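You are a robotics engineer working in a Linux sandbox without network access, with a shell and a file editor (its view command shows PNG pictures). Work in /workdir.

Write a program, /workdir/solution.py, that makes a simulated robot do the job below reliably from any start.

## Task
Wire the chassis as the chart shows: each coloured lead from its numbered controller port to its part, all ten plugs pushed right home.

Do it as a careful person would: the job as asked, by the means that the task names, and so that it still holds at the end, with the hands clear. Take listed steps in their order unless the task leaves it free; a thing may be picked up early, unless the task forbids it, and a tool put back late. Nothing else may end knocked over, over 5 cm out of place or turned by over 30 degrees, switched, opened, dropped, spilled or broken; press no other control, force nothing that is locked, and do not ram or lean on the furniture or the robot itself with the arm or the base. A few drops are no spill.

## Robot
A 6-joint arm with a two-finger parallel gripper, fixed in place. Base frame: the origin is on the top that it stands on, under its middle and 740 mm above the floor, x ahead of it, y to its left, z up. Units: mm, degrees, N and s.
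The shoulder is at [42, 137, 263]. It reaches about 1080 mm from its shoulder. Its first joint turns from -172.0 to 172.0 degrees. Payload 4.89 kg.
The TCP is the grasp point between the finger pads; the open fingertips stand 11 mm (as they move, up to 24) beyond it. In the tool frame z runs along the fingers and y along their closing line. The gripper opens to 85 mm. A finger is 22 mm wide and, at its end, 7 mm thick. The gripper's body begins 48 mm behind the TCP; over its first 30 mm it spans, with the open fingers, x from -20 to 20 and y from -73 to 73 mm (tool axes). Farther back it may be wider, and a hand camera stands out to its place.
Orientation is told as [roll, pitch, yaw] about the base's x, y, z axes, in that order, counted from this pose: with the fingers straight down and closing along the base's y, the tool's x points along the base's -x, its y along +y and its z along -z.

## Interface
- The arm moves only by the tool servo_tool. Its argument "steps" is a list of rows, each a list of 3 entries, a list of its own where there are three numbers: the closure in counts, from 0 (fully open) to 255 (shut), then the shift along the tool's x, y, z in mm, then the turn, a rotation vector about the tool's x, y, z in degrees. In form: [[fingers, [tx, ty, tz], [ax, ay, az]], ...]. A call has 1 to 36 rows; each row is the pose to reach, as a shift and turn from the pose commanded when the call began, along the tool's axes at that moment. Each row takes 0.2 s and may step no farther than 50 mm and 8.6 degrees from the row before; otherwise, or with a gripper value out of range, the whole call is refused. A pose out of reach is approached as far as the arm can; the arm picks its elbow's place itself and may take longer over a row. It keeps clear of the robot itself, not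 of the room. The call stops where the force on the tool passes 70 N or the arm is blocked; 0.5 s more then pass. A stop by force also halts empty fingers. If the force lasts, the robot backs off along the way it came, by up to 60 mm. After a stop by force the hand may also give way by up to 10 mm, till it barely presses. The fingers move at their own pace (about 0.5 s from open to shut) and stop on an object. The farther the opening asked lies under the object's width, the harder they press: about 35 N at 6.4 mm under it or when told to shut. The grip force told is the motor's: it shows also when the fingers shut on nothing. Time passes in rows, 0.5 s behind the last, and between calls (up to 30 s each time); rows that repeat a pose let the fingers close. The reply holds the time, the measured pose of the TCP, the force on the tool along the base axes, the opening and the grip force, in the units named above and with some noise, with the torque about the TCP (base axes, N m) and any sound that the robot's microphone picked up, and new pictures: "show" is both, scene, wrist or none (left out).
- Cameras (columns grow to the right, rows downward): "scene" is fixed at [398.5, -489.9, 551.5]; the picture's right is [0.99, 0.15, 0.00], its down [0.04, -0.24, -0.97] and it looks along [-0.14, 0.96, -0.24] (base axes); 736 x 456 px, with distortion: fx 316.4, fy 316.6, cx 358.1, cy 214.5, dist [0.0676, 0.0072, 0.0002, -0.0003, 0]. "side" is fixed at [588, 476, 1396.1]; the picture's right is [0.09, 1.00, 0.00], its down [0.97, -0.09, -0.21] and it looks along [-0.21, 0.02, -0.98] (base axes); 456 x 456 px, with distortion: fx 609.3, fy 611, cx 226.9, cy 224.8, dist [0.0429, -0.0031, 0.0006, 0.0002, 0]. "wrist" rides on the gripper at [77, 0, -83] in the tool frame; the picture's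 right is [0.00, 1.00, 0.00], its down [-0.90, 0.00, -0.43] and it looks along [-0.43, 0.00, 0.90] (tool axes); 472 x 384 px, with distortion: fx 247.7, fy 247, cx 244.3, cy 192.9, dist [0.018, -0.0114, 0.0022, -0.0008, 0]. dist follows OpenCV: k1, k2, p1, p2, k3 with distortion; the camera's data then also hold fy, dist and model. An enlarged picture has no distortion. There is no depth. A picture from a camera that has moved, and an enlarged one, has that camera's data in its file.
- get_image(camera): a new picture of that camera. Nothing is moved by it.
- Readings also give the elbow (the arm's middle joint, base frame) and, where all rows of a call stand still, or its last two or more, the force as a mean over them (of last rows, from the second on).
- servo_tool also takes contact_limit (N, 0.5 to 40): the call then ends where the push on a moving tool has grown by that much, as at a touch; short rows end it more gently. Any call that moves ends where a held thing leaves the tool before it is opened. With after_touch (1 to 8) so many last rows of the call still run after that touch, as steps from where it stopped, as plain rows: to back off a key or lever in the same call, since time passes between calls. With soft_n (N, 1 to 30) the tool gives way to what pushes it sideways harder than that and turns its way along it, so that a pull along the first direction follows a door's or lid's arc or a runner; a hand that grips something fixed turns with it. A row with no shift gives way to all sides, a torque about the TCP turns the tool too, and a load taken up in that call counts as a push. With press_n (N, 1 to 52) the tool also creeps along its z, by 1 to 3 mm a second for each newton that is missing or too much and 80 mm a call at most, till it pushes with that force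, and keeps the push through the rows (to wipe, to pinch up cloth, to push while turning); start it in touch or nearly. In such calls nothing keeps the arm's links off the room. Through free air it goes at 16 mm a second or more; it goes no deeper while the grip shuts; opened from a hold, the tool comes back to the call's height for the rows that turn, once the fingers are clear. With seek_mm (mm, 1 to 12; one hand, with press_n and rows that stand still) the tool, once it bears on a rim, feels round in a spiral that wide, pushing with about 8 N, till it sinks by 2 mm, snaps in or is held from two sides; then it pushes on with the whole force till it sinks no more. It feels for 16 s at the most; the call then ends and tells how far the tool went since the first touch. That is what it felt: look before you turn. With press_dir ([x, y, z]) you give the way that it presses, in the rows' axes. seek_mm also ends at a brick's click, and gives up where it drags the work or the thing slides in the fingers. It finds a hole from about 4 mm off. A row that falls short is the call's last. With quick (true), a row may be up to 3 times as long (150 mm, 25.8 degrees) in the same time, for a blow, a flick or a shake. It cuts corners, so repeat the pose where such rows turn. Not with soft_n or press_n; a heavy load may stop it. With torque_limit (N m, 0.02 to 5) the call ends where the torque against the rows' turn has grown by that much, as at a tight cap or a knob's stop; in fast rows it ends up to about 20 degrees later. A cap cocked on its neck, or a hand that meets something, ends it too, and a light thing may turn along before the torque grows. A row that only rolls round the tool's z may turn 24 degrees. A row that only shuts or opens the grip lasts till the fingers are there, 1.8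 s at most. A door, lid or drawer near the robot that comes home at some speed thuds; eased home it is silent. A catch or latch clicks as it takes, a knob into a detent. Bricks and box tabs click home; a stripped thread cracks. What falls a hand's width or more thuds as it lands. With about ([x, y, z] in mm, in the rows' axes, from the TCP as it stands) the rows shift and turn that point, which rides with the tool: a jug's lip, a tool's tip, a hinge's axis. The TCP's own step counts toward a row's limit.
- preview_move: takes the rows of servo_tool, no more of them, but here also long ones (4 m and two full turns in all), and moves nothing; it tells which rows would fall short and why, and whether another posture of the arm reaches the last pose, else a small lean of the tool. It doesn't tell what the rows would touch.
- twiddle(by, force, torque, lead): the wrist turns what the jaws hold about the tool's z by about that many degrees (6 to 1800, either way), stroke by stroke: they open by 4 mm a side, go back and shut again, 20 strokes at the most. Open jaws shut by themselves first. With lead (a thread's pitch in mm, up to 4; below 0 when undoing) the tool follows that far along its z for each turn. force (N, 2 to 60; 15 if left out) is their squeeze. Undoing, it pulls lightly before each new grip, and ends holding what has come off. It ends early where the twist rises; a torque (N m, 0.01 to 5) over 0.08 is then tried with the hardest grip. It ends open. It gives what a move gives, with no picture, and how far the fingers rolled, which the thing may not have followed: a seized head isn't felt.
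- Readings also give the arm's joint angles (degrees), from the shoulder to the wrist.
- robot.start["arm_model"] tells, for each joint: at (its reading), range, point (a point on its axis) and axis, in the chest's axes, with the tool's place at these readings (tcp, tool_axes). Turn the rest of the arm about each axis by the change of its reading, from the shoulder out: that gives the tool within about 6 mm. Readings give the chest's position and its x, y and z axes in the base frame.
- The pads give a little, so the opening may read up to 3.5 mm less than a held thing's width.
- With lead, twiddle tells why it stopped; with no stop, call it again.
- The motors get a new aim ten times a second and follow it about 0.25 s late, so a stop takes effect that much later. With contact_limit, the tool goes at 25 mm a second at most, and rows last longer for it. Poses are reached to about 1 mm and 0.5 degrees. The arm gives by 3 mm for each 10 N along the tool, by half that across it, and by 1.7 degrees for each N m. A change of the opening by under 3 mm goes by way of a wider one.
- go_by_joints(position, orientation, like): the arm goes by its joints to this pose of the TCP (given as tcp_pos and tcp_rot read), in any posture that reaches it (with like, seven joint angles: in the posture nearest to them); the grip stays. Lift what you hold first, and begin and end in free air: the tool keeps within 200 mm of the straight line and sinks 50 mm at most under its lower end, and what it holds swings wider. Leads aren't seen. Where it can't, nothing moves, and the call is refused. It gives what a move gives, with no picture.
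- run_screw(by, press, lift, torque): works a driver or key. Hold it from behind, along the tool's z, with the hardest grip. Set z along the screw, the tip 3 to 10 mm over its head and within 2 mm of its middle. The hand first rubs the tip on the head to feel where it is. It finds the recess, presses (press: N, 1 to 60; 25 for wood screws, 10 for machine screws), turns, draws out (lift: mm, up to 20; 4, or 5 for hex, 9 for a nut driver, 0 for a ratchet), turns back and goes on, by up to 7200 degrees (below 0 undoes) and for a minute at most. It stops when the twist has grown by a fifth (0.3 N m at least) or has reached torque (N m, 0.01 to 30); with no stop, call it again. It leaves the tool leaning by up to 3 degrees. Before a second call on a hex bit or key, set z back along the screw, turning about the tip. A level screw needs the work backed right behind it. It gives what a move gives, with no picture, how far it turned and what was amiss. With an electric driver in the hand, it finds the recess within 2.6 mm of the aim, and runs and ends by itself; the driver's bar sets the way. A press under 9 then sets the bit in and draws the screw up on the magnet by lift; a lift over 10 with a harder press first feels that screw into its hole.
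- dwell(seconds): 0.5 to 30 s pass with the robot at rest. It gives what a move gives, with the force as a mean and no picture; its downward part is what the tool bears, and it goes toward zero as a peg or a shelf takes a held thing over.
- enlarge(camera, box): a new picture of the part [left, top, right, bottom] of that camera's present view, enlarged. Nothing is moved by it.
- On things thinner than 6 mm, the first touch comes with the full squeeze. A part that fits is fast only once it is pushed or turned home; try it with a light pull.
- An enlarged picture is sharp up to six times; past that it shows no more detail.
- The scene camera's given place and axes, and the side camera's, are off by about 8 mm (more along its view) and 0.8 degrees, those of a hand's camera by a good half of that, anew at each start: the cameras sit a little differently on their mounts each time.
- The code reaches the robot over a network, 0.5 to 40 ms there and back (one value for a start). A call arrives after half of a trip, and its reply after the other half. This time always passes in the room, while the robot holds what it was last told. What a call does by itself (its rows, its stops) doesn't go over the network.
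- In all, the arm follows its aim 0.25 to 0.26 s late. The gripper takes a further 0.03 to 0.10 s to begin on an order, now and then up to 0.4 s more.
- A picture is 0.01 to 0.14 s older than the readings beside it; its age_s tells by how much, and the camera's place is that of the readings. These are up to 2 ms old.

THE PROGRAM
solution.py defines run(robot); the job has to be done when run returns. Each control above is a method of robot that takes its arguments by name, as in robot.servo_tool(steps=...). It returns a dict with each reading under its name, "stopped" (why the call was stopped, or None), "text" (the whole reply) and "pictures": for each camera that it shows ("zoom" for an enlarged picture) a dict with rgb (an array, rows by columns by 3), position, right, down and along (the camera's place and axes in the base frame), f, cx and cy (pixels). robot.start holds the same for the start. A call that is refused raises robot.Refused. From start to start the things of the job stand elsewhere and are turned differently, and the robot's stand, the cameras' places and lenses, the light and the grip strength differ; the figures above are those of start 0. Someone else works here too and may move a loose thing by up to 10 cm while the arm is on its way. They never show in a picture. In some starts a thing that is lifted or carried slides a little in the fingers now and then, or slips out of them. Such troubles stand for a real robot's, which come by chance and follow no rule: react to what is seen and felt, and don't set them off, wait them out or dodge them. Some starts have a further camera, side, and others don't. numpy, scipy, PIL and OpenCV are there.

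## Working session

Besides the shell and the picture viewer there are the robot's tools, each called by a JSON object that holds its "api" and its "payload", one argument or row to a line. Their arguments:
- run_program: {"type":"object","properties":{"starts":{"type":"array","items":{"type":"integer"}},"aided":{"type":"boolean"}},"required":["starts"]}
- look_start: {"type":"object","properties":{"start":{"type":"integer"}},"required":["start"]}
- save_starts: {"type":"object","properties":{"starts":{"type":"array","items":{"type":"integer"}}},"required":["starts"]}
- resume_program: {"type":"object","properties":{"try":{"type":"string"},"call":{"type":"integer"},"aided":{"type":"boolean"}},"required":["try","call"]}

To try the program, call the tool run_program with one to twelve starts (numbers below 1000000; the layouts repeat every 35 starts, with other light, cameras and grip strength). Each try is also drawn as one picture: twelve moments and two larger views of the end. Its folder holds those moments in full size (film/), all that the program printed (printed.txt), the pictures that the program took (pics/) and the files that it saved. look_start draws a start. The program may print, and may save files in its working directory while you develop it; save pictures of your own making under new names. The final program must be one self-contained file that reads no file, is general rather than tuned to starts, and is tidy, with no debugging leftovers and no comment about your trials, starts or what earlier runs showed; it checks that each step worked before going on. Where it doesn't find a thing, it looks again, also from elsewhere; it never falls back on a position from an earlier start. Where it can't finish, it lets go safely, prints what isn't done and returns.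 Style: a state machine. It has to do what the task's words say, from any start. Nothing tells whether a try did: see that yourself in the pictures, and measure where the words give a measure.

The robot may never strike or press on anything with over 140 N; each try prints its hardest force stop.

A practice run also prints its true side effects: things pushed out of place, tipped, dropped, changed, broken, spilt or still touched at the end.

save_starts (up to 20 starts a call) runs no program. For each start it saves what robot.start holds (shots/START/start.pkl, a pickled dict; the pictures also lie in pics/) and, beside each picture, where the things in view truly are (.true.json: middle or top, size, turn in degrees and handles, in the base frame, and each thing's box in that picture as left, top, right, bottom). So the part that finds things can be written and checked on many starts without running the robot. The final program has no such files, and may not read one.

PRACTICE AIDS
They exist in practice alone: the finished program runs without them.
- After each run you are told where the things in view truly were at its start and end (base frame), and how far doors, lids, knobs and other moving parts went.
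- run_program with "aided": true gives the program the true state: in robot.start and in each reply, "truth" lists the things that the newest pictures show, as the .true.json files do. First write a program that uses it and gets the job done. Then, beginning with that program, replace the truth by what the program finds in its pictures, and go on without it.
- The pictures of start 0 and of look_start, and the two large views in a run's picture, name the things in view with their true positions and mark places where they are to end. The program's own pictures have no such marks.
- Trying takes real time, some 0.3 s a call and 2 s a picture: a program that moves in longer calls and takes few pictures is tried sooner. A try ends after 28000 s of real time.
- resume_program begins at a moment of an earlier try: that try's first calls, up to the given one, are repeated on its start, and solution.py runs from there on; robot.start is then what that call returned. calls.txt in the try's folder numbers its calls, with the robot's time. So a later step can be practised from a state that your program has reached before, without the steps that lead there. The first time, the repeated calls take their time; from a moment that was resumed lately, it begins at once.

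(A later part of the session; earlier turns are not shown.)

View /workdir/view/side0.png

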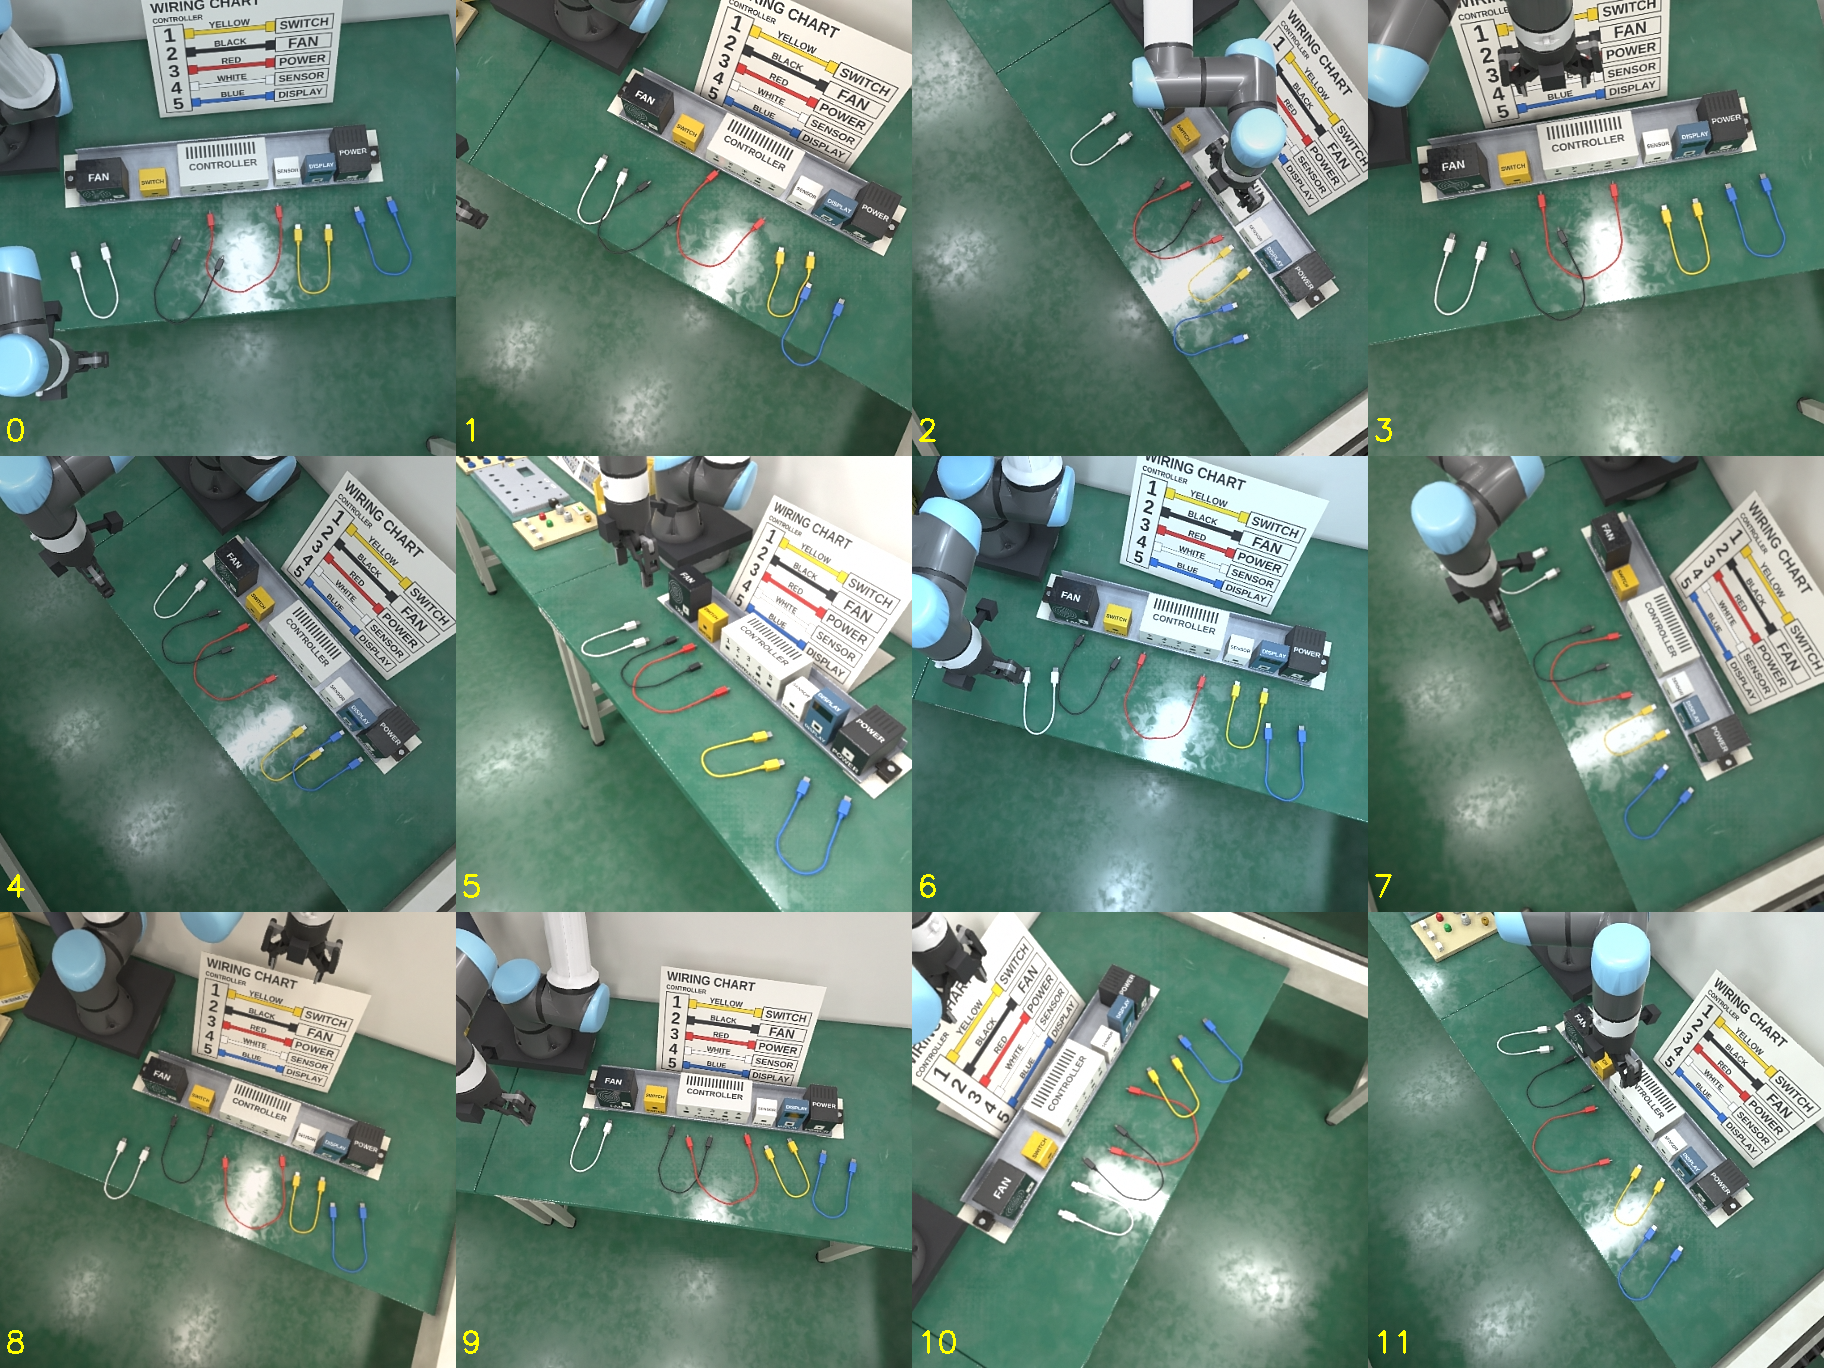

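View /workdir/view/side1.png

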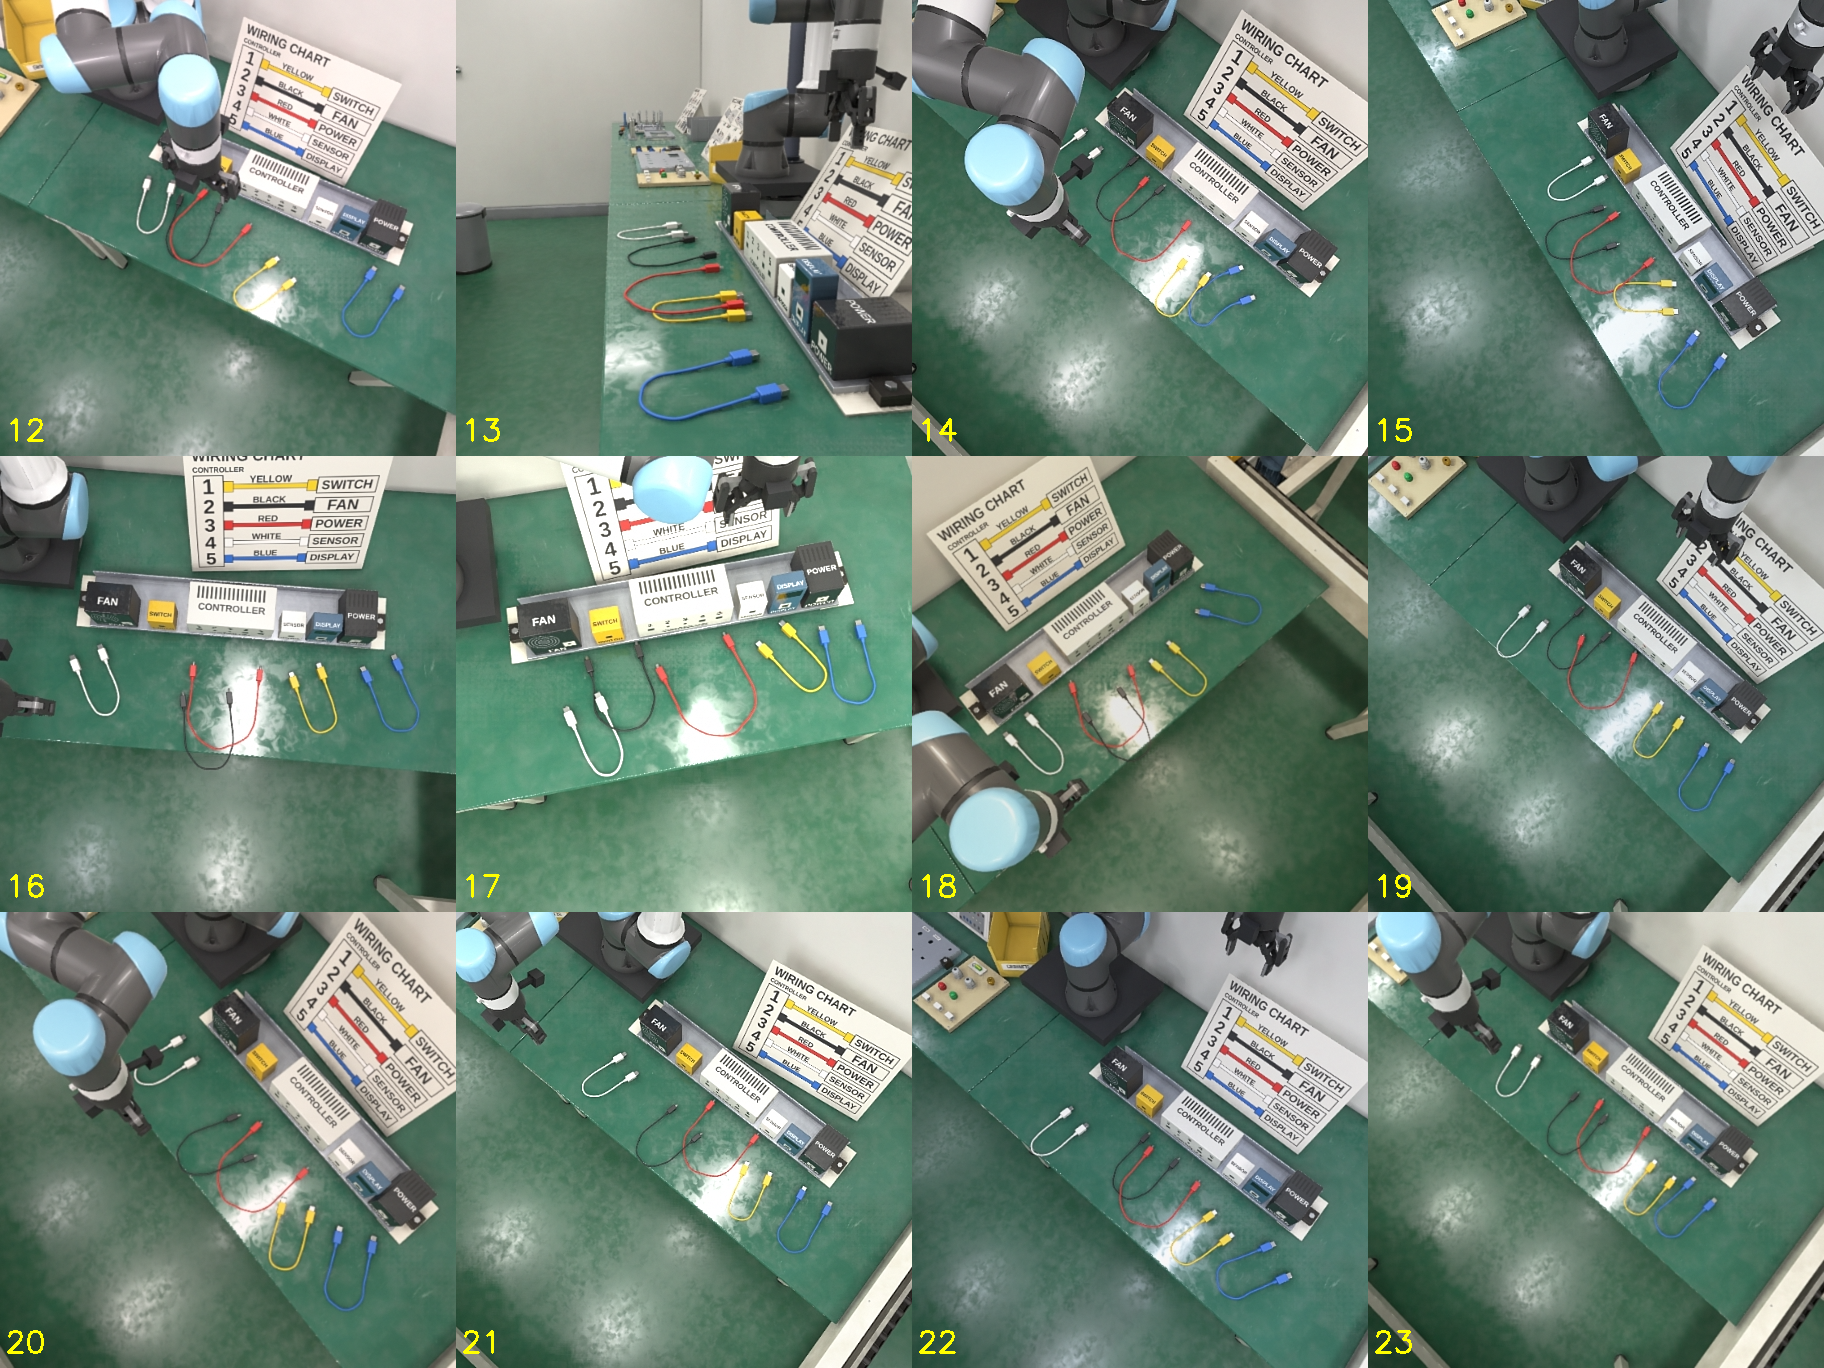

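View /workdir/view/side2.png

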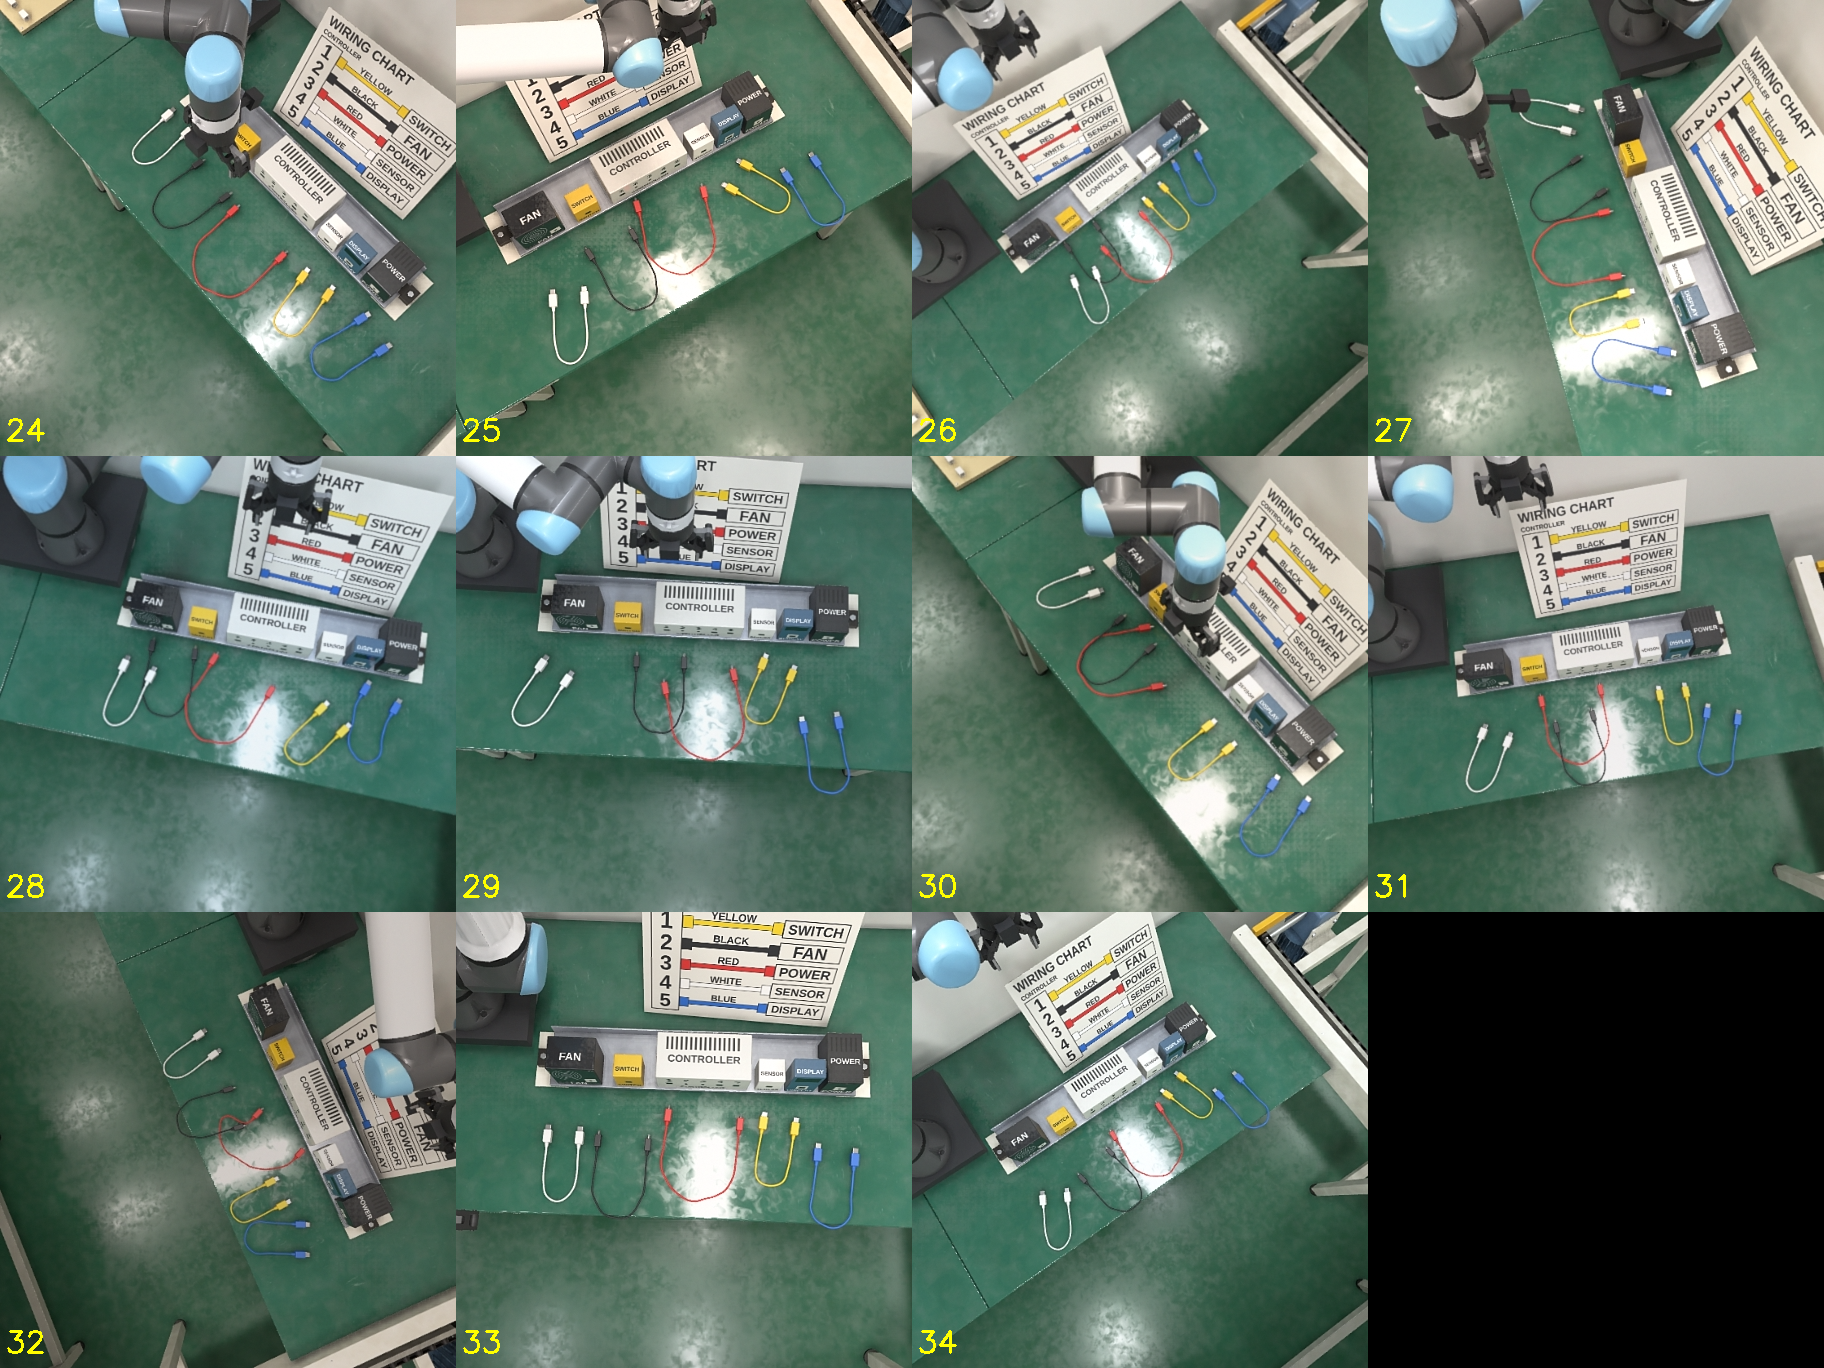

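```bash
cd /workdir; cat > tools/truth.py <<'E'
import json,glob,numpy as np
names=set()
for i in range(35):
    th={}
    for c in ('scene','side','wrist'):
        for t in json.load(open(f'shots/{i}/pics/000_{c}.true.json'))['things']:
            th[(t['name'],tuple(t['centre']))]=t; names.add(t['name'])
    print(i,' '.join(f"{t['name'][:3]}({t['centre'][0]:.0f},{t['centre'][1]:.0f},{t['centre'][2]:.0f},{t.get('yaw',0):.0f}{'' if t.get('tilt')==90 else ' T%s'%t.get('tilt')})" for t in th.values() if 'plug' in t['name']))
print(names)
E
python3 tools/truth.py
```

```text
0 yel(329,658,7,85) yel(334,728,7,85) bla(329,375,7,61) bla(383,471,7,61) red(278,460,7,92) red(272,620,7,92) whi(349,145,7,102) whi(333,213,7,102) blu(298,805,7,103) blu(281,884,7,103)
1 yel(338,664,7,111) yel(313,730,7,111) bla(345,300,7,65) bla(384,402,7,68) red(241,433,7,72) red(292,585,7,72) whi(344,183,7,90) whi(350,245,8,99 T87) blu(382,751,7,93) blu(379,831,7,93)
2 yel(269,636,7,94) yel(264,706,7,94) bla(309,398,7,111) bla(263,498,7,114) red(256,439,7,83) red(269,598,7,78) whi(321,175,7,94) whi(316,245,7,94) blu(345,752,7,74) blu(368,829,7,74)
3 yel(334,644,7,93) yel(330,713,7,93) bla(374,307,7,106) bla(344,413,7,106) red(258,381,7,90) red(260,541,7,89) whi(321,172,7,67) whi(349,237,7,67) blu(309,793,7,96) blu(300,872,7,96)
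4 yel(318,657,7,88) yel(321,727,7,88) bla(292,267,7,70) bla(328,371,7,71 T89) red(253,350,7,78) red(286,506,7,78) whi(283,112,7,103) whi(267,180,7,103) blu(251,726,7,84) blu(260,806,7,84)
5 yel(300,644,7,68) yel(327,709,7,68) bla(287,291,7,87) bla(293,401,7,85) red(267,341,7,81) red(290,499,7,82) whi(340,183,7,78) whi(354,251,7,78) blu(314,780,7,114) blu(282,853,7,114)
6 yel(275,663,7,90) yel(275,733,7,90) bla(253,251,7,72) bla(288,355,7,72) red(259,418,7,84) red(277,577,7,84) whi(376,152,7,104) whi(359,220,7,104) blu(358,759,7,101) blu(343,838,7,101)
7 yel(274,657,7,93) yel(271,727,7,93) bla(327,397,7,86) bla(335,506,7,84) red(270,445,7,76) red(308,600,7,76) whi(354,144,7,96) whi(347,214,7,96) blu(314,809,7,113) blu(283,883,7,113)
8 yel(302,661,7,100) yel(290,730,7,100) bla(268,278,7,95) bla(258,387,7,95) red(328,460,7,113) red(266,607,7,113) whi(387,169,7,90) whi(387,239,7,90) blu(346,779,7,110) blu(319,855,7,110)
9 yel(293,667,7,116) yel(262,730,7,116) bla(263,391,7,81) bla(281,500,7,80) red(289,444,7,110) red(260,606,7,109) whi(265,141,7,82) whi(274,210,7,82) blu(288,812,7,80) blu(302,891,7,80)
10 yel(321,640,7,56 T89) yel(359,699,7,56) bla(296,371,7,76) bla(322,477,7,77) red(336,427,7,101) red(300,583,7,103) whi(315,243,7,96) whi(307,313,7,96) blu(351,760,7,65) blu(385,833,7,65)
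11 yel(299,639,7,113) yel(272,704,7,113) bla(250,249,7,84) bla(262,359,7,84) red(293,417,7,68) red(352,566,7,69) whi(258,116,7,63) whi(290,178,7,63) blu(367,785,7,105) blu(346,862,7,105)
12 yel(358,573,7,61) yel(392,635,7,61) bla(305,273,7,100) bla(278,380,7,95) red(259,321,7,73) red(302,475,7,74) whi(299,164,7,105) whi(281,232,7,105) blu(275,813,7,78) blu(292,891,7,78)
13 yel(284,565,7,87) yel(287,635,7,87) bla(311,263,7,106) bla(281,369,7,106) red(290,440,7,93) red(282,600,7,93) whi(337,151,7,95) whi(331,221,7,95) blu(310,750,7,100) blu(295,829,7,100)
14 yel(368,571,7,93) yel(365,641,7,93) bla(244,287,7,83) bla(257,396,7,83) red(268,350,7,90) red(284,514,7,92) whi(281,125,7,80) whi(293,194,7,80) blu(293,684,7,60) blu(333,753,7,60)
15 yel(274,651,7,56) yel(311,710,7,57) bla(312,386,7,76) bla(339,493,7,76) red(290,426,7,93) red(282,581,8,98 T87) whi(261,246,7,89) whi(262,316,7,90) blu(301,793,7,107) blu(278,870,7,107)
16 yel(314,659,7,113) yel(286,724,7,113) bla(382,400,7,99) bla(365,509,7,99) red(308,417,7,90) red(305,576,7,88) whi(315,135,7,117) whi(283,197,7,117) blu(286,830,7,116) blu(252,902,7,116)
17 yel(290,657,7,121) yel(254,716,7,121) bla(256,283,7,97) bla(243,392,7,97) red(301,431,7,106) red(256,585,7,106) whi(359,230,7,105) whi(341,298,7,105) blu(283,787,7,88) blu(286,867,7,88)
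18 yel(359,569,7,96) yel(351,639,7,96) bla(349,342,7,85 T89) bla(355,452,7,86) red(262,362,7,67) red(326,509,7,67) whi(267,162,7,95) whi(261,232,7,95) blu(329,769,7,126) blu(282,834,7,126)
19 yel(305,641,7,97) yel(297,711,7,97) bla(253,282,7,88) bla(256,392,7,88) red(312,349,7,115 T89) red(245,494,7,115) whi(363,165,7,93) whi(359,235,7,93) blu(307,810,7,101) blu(292,888,7,101)
20 yel(376,637,7,124) yel(337,695,7,124) bla(326,392,7,72) bla(360,497,7,71 T89) red(296,448,7,94) red(284,608,7,94) whi(306,143,7,82) whi(315,212,7,82) blu(317,770,7,125) blu(271,835,7,125)
21 yel(331,658,7,105) yel(313,726,7,105) bla(328,387,7,80) bla(347,496,7,80 T89) red(247,466,7,91) red(244,626,7,91) whi(306,164,7,73) whi(326,231,7,73) blu(284,821,7,98) blu(273,900,7,98)
22 yel(326,659,7,75) yel(344,726,7,75) bla(270,389,7,88) bla(274,499,7,88) red(293,423,7,92) red(286,583,7,93) whi(359,167,7,82) whi(369,236,7,82) blu(291,814,7,62) blu(328,885,7,63)
23 yel(323,665,7,90) yel(322,735,7,90) bla(311,359,7,90) bla(307,470,7,92) red(280,431,7,98) red(251,589,7,100) whi(319,128,7,101) whi(305,197,7,101) blu(288,776,7,83) blu(297,855,7,83)
24 yel(304,661,7,102) yel(290,730,7,102) bla(300,287,7,85) bla(309,396,7,85) red(317,435,7,92) red(310,595,7,92) whi(267,135,7,93) whi(263,205,7,93) blu(274,819,7,79) blu(289,898,7,79)
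25 yel(316,659,7,120) yel(282,720,7,120) bla(292,296,7,94) bla(300,405,7,88) red(246,445,7,75) red(292,598,7,73) whi(343,178,7,66) whi(372,241,7,66) blu(356,790,7,90) blu(356,870,7,90)
26 yel(287,563,7,96) yel(281,633,7,96) bla(245,281,7,88) bla(248,391,7,89) red(323,366,7,95 T89) red(311,525,7,94) whi(342,234,7,73) whi(362,301,7,73) blu(251,706,7,77) blu(269,784,7,77)
27 yel(309,634,7,88) yel(312,704,7,88) bla(316,278,7,108) bla(282,383,7,107) red(292,434,7,85) red(316,592,7,81) whi(273,133,7,56) whi(313,191,7,56) blu(266,780,7,61) blu(304,850,7,61)
28 yel(328,648,7,54) yel(369,705,7,54) bla(257,223,7,92) bla(258,329,8,95 T88) red(261,376,7,70) red(312,524,7,70) whi(316,169,7,78) whi(331,237,7,77 T89) blu(260,742,7,68) blu(290,816,7,68)
29 yel(271,650,7,70) yel(295,716,7,70) bla(282,359,7,91) bla(280,469,7,91) red(342,429,7,104) red(302,584,7,104) whi(300,142,7,61) whi(334,203,7,61) blu(414,744,7,101) blu(399,823,7,101)
30 yel(297,638,7,91) yel(296,708,7,91) bla(292,291,7,96 T89) bla(281,400,7,96) red(255,346,7,63) red(329,488,7,63) whi(275,123,7,74) whi(295,190,7,74) blu(271,829,7,105) blu(250,906,7,105)
31 yel(301,655,7,88) yel(304,725,7,88) bla(345,372,7,94 T89) bla(329,471,7,96) red(269,343,7,94) red(263,502,7,91) whi(326,181,7,63) whi(359,244,7,63) blu(368,767,7,68) blu(397,842,7,68)
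32 yel(352,643,7,93) yel(348,713,7,93) bla(355,360,7,82) bla(371,469,7,82 T89) red(307,456,7,113) red(246,604,7,113) whi(366,185,7,102) whi(352,254,7,102) blu(324,781,7,65) blu(358,853,7,65)
33 yel(284,635,7,81) yel(294,704,7,81) bla(338,273,7,87) bla(343,383,7,87) red(276,424,7,85) red(291,584,7,85) whi(330,162,7,89) whi(331,232,7,89) blu(350,753,7,84) blu(358,832,7,84)
34 yel(285,640,7,108) yel(264,707,7,108) bla(352,295,7,100) bla(334,403,7,100) red(298,438,7,88) red(304,598,7,88) whi(337,170,7,62) whi(369,232,7,62) blu(374,766,7,97) blu(365,846,7,97)
{'black lead', 'white lead', 'wiring chart', 'red lead', 'blue plug', 'red plug', 'white plug', 'yellow lead', 'yellow plug', 'blue lead', 'black plug'}
```

```bash
cd /workdir; grep -h -o '{"name": "wiring chart"[^}]*}' shots/*/pics/000_side.true.json | head -40; cat > tools/base.py <<'E'
import numpy as np, cv2, pickle, time
from scipy.spatial.transform import Rotation as Rot
R0=np.diag([-1.,1.,-1.])
def rpy2R(rpy): return Rot.from_euler('xyz',rpy,degrees=True).as_matrix()@R0
class Arm:
    def __init__(s,robot):
        s.r=robot; s.last=robot.start; s.p=np.array(s.last['tcp_pos'],float); s.R=rpy2R(s.last['tcp_rot']); s.g=0
    def goto(s,p,R,g=None,step=40,ang=8,show='none',**kw):
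        if g is not None: s.g=g
        p=np.array(p,float)
        d=s.R.T@(p-s.p); rv=Rot.from_matrix(s.R.T@R).as_rotvec(degrees=True)
        n=int(max(1,np.ceil(np.linalg.norm(d)/step),np.ceil(np.linalg.norm(rv)/ang)))
        rows=[[s.g,(d*k/n).tolist(),(rv*k/n).tolist()] for k in range(1,n+1)]
        s.last=s.r.servo_tool(steps=rows,show=show,**kw)
        s.p,s.R=p,R
        return s.last
E
cat tools/base.py > solution.py; cat >> solution.py <<'E'
def run(robot):
    a=Arm(robot); out=[]
    def shot(tag,zoom=None):
        r=robot.get_image(camera='wrist'); out.append((tag,r)); print(tag,r['text'])
        if zoom:
            r=robot.enlarge(camera='wrist',box=zoom); out.append((tag+'z',r)); print(r['text'], {k:(v if k!='rgb' else v.shape) for k,v in r['pictures']['zoom'].items()})
    r=a.goto([400,400,300],rpy2R([0,0,0])); print(r['text'])
    r=a.goto([400,400,300],rpy2R([0,0,90])); print(r['text'])
    r=a.goto([400,400,300],rpy2R([0,0,180])); print(r['text'])
    shot('a')
    a.goto([300,500,200],rpy2R([0,0,180])); shot('b')
    for y in (280,400,500,650,780):
        a.goto([270,y,70],rpy2R([0,0,180])); shot('c%d'%y,[118,60,354,252])
    pickle.dump(out,open('out.pkl','wb'))
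E
```

```text
{"name": "wiring chart", "centre": [-19.0, 526.0, 133.0], "size": [420.0, 193.0, 265.0], "yaw": 92.0, "tilt": 0, "foot_top_z": [0.0, 265.0], "box": [-6, -9, 174, 227]}
{"name": "wiring chart", "centre": [-56.0, 598.0, 133.0], "size": [420.0, 193.0, 265.0], "yaw": 92.0, "tilt": 0, "foot_top_z": [0.0, 265.0], "box": [285, 55, 460, 256]}
{"name": "wiring chart", "centre": [-22.0, 455.0, 133.0], "size": [420.0, 193.0, 265.0], "yaw": 91.0, "tilt": 0, "foot_top_z": [0.0, 265.0], "box": [335, 123, 460, 316]}
{"name": "wiring chart", "centre": [-35.0, 555.0, 133.0], "size": [420.0, 193.0, 265.0], "yaw": 84.0, "tilt": 0, "foot_top_z": [0.0, 265.0], "box": [302, 63, 459, 277]}
{"name": "wiring chart", "centre": [-33.0, 529.0, 133.0], "size": [420.0, 193.0, 265.0], "yaw": 93.0, "tilt": 0, "foot_top_z": [0.0, 265.0], "box": [104, -9, 324, 129]}
{"name": "wiring chart", "centre": [-54.0, 600.0, 133.0], "size": [420.0, 193.0, 265.0], "yaw": 85.0, "tilt": 0, "foot_top_z": [0.0, 265.0], "box": [288, 54, 460, 228]}
{"name": "wiring chart", "centre": [-64.0, 473.0, 133.0], "size": [420.0, 193.0, 265.0], "yaw": 88.0, "tilt": 0, "foot_top_z": [0.0, 265.0], "box": [345, -1, 461, 215]}
{"name": "wiring chart", "centre": [-72.0, 531.0, 133.0], "size": [420.0, 193.0, 265.0], "yaw": 89.0, "tilt": 0, "foot_top_z": [0.0, 265.0], "box": [269, 59, 460, 243]}
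{"name": "wiring chart", "centre": [-49.0, 527.0, 133.0], "size": [420.0, 193.0, 265.0], "yaw": 90.0, "tilt": 0, "foot_top_z": [0.0, 265.0], "box": [49, -9, 247, 163]}
{"name": "wiring chart", "centre": [-41.0, 467.0, 133.0], "size": [420.0, 193.0, 265.0], "yaw": 83.0, "tilt": 0, "foot_top_z": [0.0, 265.0], "box": [39, 44, 220, 200]}
{"name": "wiring chart", "centre": [-43.0, 581.0, 133.0], "size": [420.0, 193.0, 265.0], "yaw": 86.0, "tilt": 0, "foot_top_z": [0.0, 265.0], "box": [228, -8, 456, 162]}
{"name": "wiring chart", "centre": [-33.0, 478.0, 133.0], "size": [420.0, 193.0, 265.0], "yaw": 88.0, "tilt": 0, "foot_top_z": [0.0, 265.0], "box": [144, -2, 347, 127]}
{"name": "wiring chart", "centre": [-32.0, 486.0, 133.0], "size": [420.0, 193.0, 265.0], "yaw": 92.0, "tilt": 0, "foot_top_z": [0.0, 265.0], "box": [82, -9, 302, 128]}
{"name": "wiring chart", "centre": [-44.0, 535.0, 133.0], "size": [420.0, 193.0, 265.0], "yaw": 87.0, "tilt": 0, "foot_top_z": [0.0, 265.0], "box": [306, 22, 460, 245]}
{"name": "wiring chart", "centre": [-77.0, 563.0, 133.0], "size": [420.0, 193.0, 265.0], "yaw": 92.0, "tilt": 0, "foot_top_z": [0.0, 265.0], "box": [141, 23, 319, 162]}
{"name": "wiring chart", "centre": [-28.0, 553.0, 133.0], "size": [420.0, 193.0, 265.0], "yaw": 87.0, "tilt": 0, "foot_top_z": [0.0, 265.0], "box": [321, 92, 460, 268]}
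{"name": "wiring chart", "centre": [-52.0, 626.0, 133.0], "size": [420.0, 193.0, 265.0], "yaw": 92.0, "tilt": 0, "foot_top_z": [0.0, 265.0], "box": [91, -9, 262, 162]}
{"name": "wiring chart", "centre": [-56.0, 448.0, 133.0], "size": [420.0, 193.0, 265.0], "yaw": 94.0, "tilt": 0, "foot_top_z": [0.0, 265.0], "box": [191, 37, 372, 180]}
```

{"api": "run_program", "payload": {
  "starts": [0],
  "aided": true
}}

```text
start 0: the program ran to its end; ended at 17 s after 21 calls; force stops 0; side effects: none; picture: runs/004_start0/film.png
truly, at the start (base frame, mm): yellow lead middle [416.0, 686.0, 3.0]; yellow plug middle [329.0, 658.0, 7.0], turned 85.0 degrees; yellow plug middle [334.0, 728.0, 7.0], turned 85.0 degrees; black lead middle [445.0, 373.0, 3.0]; black plug middle [329.0, 375.0, 7.0], turned 61.0 degrees; black plug middle [383.0, 471.0, 7.0], turned 61.0 degrees; red lead middle [386.0, 528.0, 3.0]; red plug middle [278.0, 460.0, 7.0], turned 92.0 degrees; red plug middle [272.0, 620.0, 7.0], turned 92.0 degrees; white lead middle [427.0, 197.0, 3.0]; white plug middle [349.0, 145.0, 7.0], turned 102.0 degrees; white plug middle [333.0, 213.0, 7.0], turned 102.0 degrees; blue lead middle [383.0, 866.0, 3.0]; blue plug middle [298.0, 805.0, 7.0], turned 103.0 degrees; blue plug middle [281.0, 884.0, 7.0], turned 103.0 degrees
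truly, at the end (base frame, mm): yellow lead middle [416.0, 686.0, 3.0]; yellow plug middle [329.0, 658.0, 7.0], turned 85.0 degrees; yellow plug middle [334.0, 728.0, 7.0], turned 85.0 degrees; black lead middle [445.0, 373.0, 3.0]; black plug middle [329.0, 375.0, 7.0], turned 61.0 degrees; black plug middle [383.0, 471.0, 7.0], turned 61.0 degrees; red lead middle [386.0, 528.0, 3.0]; red plug middle [278.0, 460.0, 7.0], turned 92.0 degrees; red plug middle [272.0, 620.0, 7.0], turned 92.0 degrees; white lead middle [427.0, 197.0, 3.0]; white plug middle [349.0, 145.0, 7.0], turned 102.0 degrees; white plug middle [333.0, 213.0, 7.0], turned 102.0 degrees; blue lead middle [383.0, 866.0, 3.0]; blue plug middle [298.0, 805.0, 7.0], turned 103.0 degrees; blue plug middle [281.0, 884.0, 7.0], turned 103.0 degrees; wiring chart middle [-83.0, 567.0, 133.0], turned 90.0 degrees
t position: [-0.1, -0.0, 262.9]
chest axes: [[1.0, 0.0001, 0.0], [-0.0001, 1.0, 0.0], [0.0, 0.0, 1.0]]
time: 5.6
tcp_pos: [400.1, 399.4, 299.6]
tcp_rot: [0.1, -0.1, 89.8]
force: [0.2, -0.6, 0.0]
torque: [0.01, -0.01, 0.0]
grip_width: 85.3
grasp_force: 0.1
joint angles: [34.7, 5.8, 0.0, 105.8, 111.5, 89.9, -55.1]
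elbow: [92.1, 27.3, 687.2]
joints allow a turn about the tool's z of: [230.0, -120.0]
chest position: [-0.1, -0.0, 262.9]
chest axes: [[1.0, 0.0, 0.0], [0.0, 1.0, 0.0], [0.0, 0.0, 1.0]]
time: 8.6
tcp_pos: [400.2, 400.4, 301.0]
tcp_rot: [0.2, -0.1, -179.8]
force: [-0.2, 1.1, -0.5]
torque: [0.01, 0.02, -0.02]
grip_width: 85.3
grasp_force: 0.0
joint angles: [34.9, 5.9, 0.0, 105.4, 111.1, 90.1, -145.3]
elbow: [91.1, 30.2, 684.9]
joints allow a turn about the tool's z of: [320.0, -30.0]
chest position: [-0.1, -0.0, 262.9]
chest axes: [[1.0, 0.0, 0.0], [0.0, 1.0, 0.0], [0.0, 0.0, 1.0]]
a taken
b taken
c280 taken
1.99 times; it has an f, cx and cy of its own {'position': array([346.5, 277.6, 155.4]), 'right': array([ 0.0013, -1.    , -0.0042]), 'down': array([-0.9021, -0.003 ,  0.4314]), 'along': array([-0.4314,  0.0032, -0.9021]), 'f': 493.0, 'cx': 252.0, 'cy': 265.0, 'age_s': 0.024, 'rgb': (383, 472, 3)}
c400 taken
1.99 times; it has an f, cx and cy of its own {'position': array([348.6, 399.1, 156.2]), 'right': array([ 0.0013, -1.    ,  0.0033]), 'down': array([-9.026e-01,  3.000e-04,  4.304e-01]), 'along': array([-0.4304, -0.0035, -0.9026]), 'f': 493.0, 'cx': 252.0, 'cy': 265.0, 'age_s': 0.051, 'rgb': (383, 472, 3)}
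c500 taken
1.99 times; it has an f, cx and cy of its own {'position': array([348.9, 499.2, 153.5]), 'right': array([ 0.0012, -1.    ,  0.0033]), 'down': array([-9.020e-01,  3.000e-04,  4.316e-01]), 'along': array([-0.4316, -0.0034, -0.902 ]), 'f': 493.0, 'cx': 252.0, 'cy': 265.0, 'age_s': 0.054, 'rgb': (383, 472, 3)}
c650 taken
1.99 times; it has an f, cx and cy of its own {'position': array([349.5, 650.3, 153.5]), 'right': array([ 0.0014, -1.    ,  0.001 ]), 'down': array([-9.022e-01, -8.000e-04,  4.314e-01]), 'along': array([-0.4314, -0.0014, -0.9022]), 'f': 493.0, 'cx': 252.0, 'cy': 265.0, 'age_s': 0.051, 'rgb': (383, 472, 3)}
c780 taken
1.99 times; it has an f, cx and cy of its own {'position': array([346.9, 778.8, 152.7]), 'right': array([ 0.001, -1.   ,  0.003]), 'down': array([-9.022e-01,  4.000e-04,  4.312e-01]), 'along': array([-0.4312, -0.0032, -0.9022]), 'f': 493.0, 'cx': 252.0, 'cy': 265.0, 'age_s': 0.034, 'rgb': (383, 472, 3)}
```

```bash
cd /workdir; ls runs/004_start0 runs/004_start0/pics; cat runs/004_start0/calls.txt | cut -c1-200; cat > tools/mont.py <<'E'
import sys,cv2,numpy as np
out,cols,scale=sys.argv[1],int(sys.argv[2]),float(sys.argv[3])
ims=[cv2.imread(f) for f in sys.argv[4:]]
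h=max(i.shape[0] for i in ims); w=max(i.shape[1] for i in ims)
T=[]
for f,i in zip(sys.argv[4:],ims):
    t=np.zeros((h,w,3),np.uint8); t[:i.shape[0],:i.shape[1]]=i
    t=cv2.resize(t,None,fx=scale,fy=scale,interpolation=cv2.INTER_CUBIC if scale>1 else cv2.INTER_AREA)
    cv2.putText(t,f.split('/')[-1][:-4],(3,14),0,.45,(0,255,255),1); T.append(t)
while len(T)%cols: T.append(np.zeros_like(T[0]))
cv2.imwrite(out,np.vstack([np.hstack(T[k:k+cols]) for k in range(0,len(T),cols)]))
E
python3 tools/mont.py view/m.png 4 1 runs/004_start0/pics/*wrist*.png runs/004_start0/pics/*zoom*.png
```

```text
runs/004_start0:
calls.txt
film
film.png
out.pkl
pics
printed.txt
solution.py

runs/004_start0/pics:
000_scene.json
000_scene.png
000_side.json
000_side.png
000_wrist.json
000_wrist.png
005_wrist.json
005_wrist.png
007_wrist.json
007_wrist.png
010_wrist.json
010_wrist.png
011_zoom.json
011_zoom.png
013_wrist.json
013_wrist.png
014_zoom.json
014_zoom.png
016_wrist.json
016_wrist.png
017_zoom.json
017_zoom.png
019_wrist.json
019_wrist.png
020_zoom.json
020_zoom.png
023_wrist.json
023_wrist.png
024_zoom.json
024_zoom.png
1 2.0 s servo_tool
2 5.6 s servo_tool
3 8.6 s servo_tool
4 8.6 s get_image
5 10.2 s servo_tool
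6 10.2 s get_image
7 12.1 s servo_tool
8 12.2 s get_image
9 12.2 s enlarge
10 13.3 s servo_tool
11 13.3 s get_image
12 13.3 s enlarge
13 14.5 s servo_tool
14 14.5 s get_image
15 14.5 s enlarge
16 16.0 s servo_tool
17 16.0 s get_image
18 16.0 s enlarge
19 17.4 s servo_tool
20 17.4 s get_image
21 17.4 s enlarge
```

View /workdir/view/m.png

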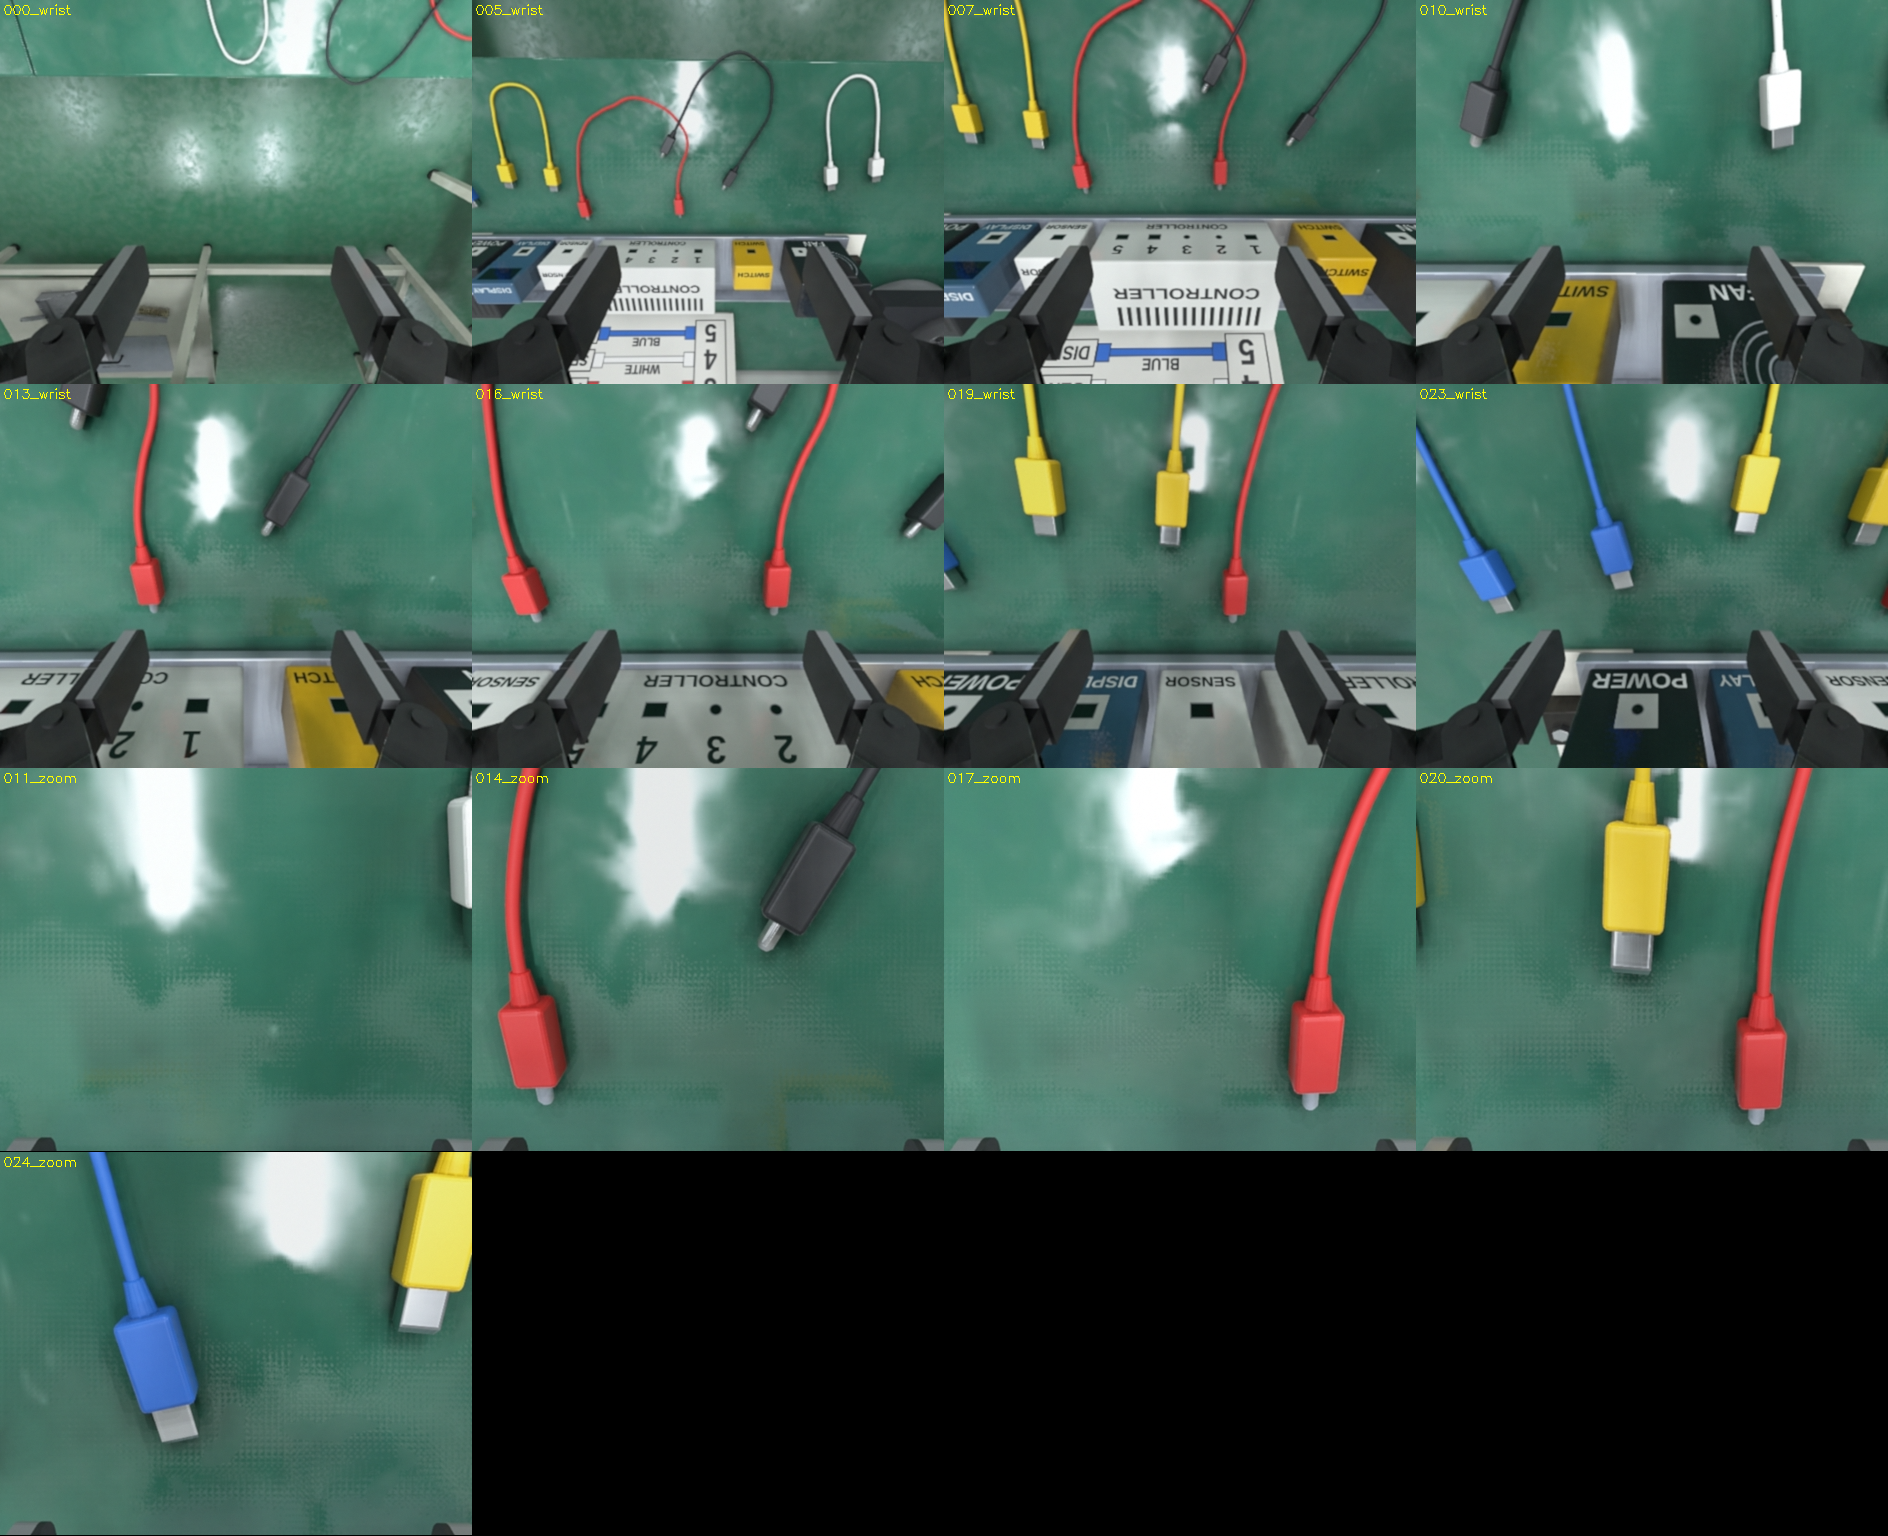

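```bash
cd /workdir; cat >> tools/base.py <<'E'
def toolR(yaw=0,tilt=0,roll=0):
    # yaw 0: camera on +x side, tool x = +x ; tilt>0: fingers lean toward -x
    return (Rot.from_euler('z',yaw,degrees=True)*Rot.from_euler('x',roll,degrees=True)*Rot.from_euler('y',tilt,degrees=True)).as_matrix()@np.diag([1.,-1,-1])
E
cat tools/base.py > solution.py; cat >> solution.py <<'E'
def run(robot):
    a=Arm(robot); out=[]
    def shot(tag,zoom=None):
        r=robot.get_image(camera='wrist'); out.append((tag,r,a.last))
        for z in zoom or []:
            r=robot.enlarge(camera='wrist',box=z); out.append((tag+'z',r,a.last))
    r=a.goto([400,400,300],rpy2R([0,0,0]))
    r=a.goto([400,400,300],rpy2R([0,0,90]))
    r=a.goto([400,400,300],rpy2R([0,0,180]))
    r=a.goto([330,500,150],toolR(0,40)); print(r['text']); shot('w')
    for y in (240,330,420,510,600,690,780):
        r=a.goto([270,y,90],toolR(0,45)); print(r['text']); shot('c%d'%y,[[126,90,362,282]])
    pickle.dump(out,open('out.pkl','wb'))
E
```

```text
(no output)
```

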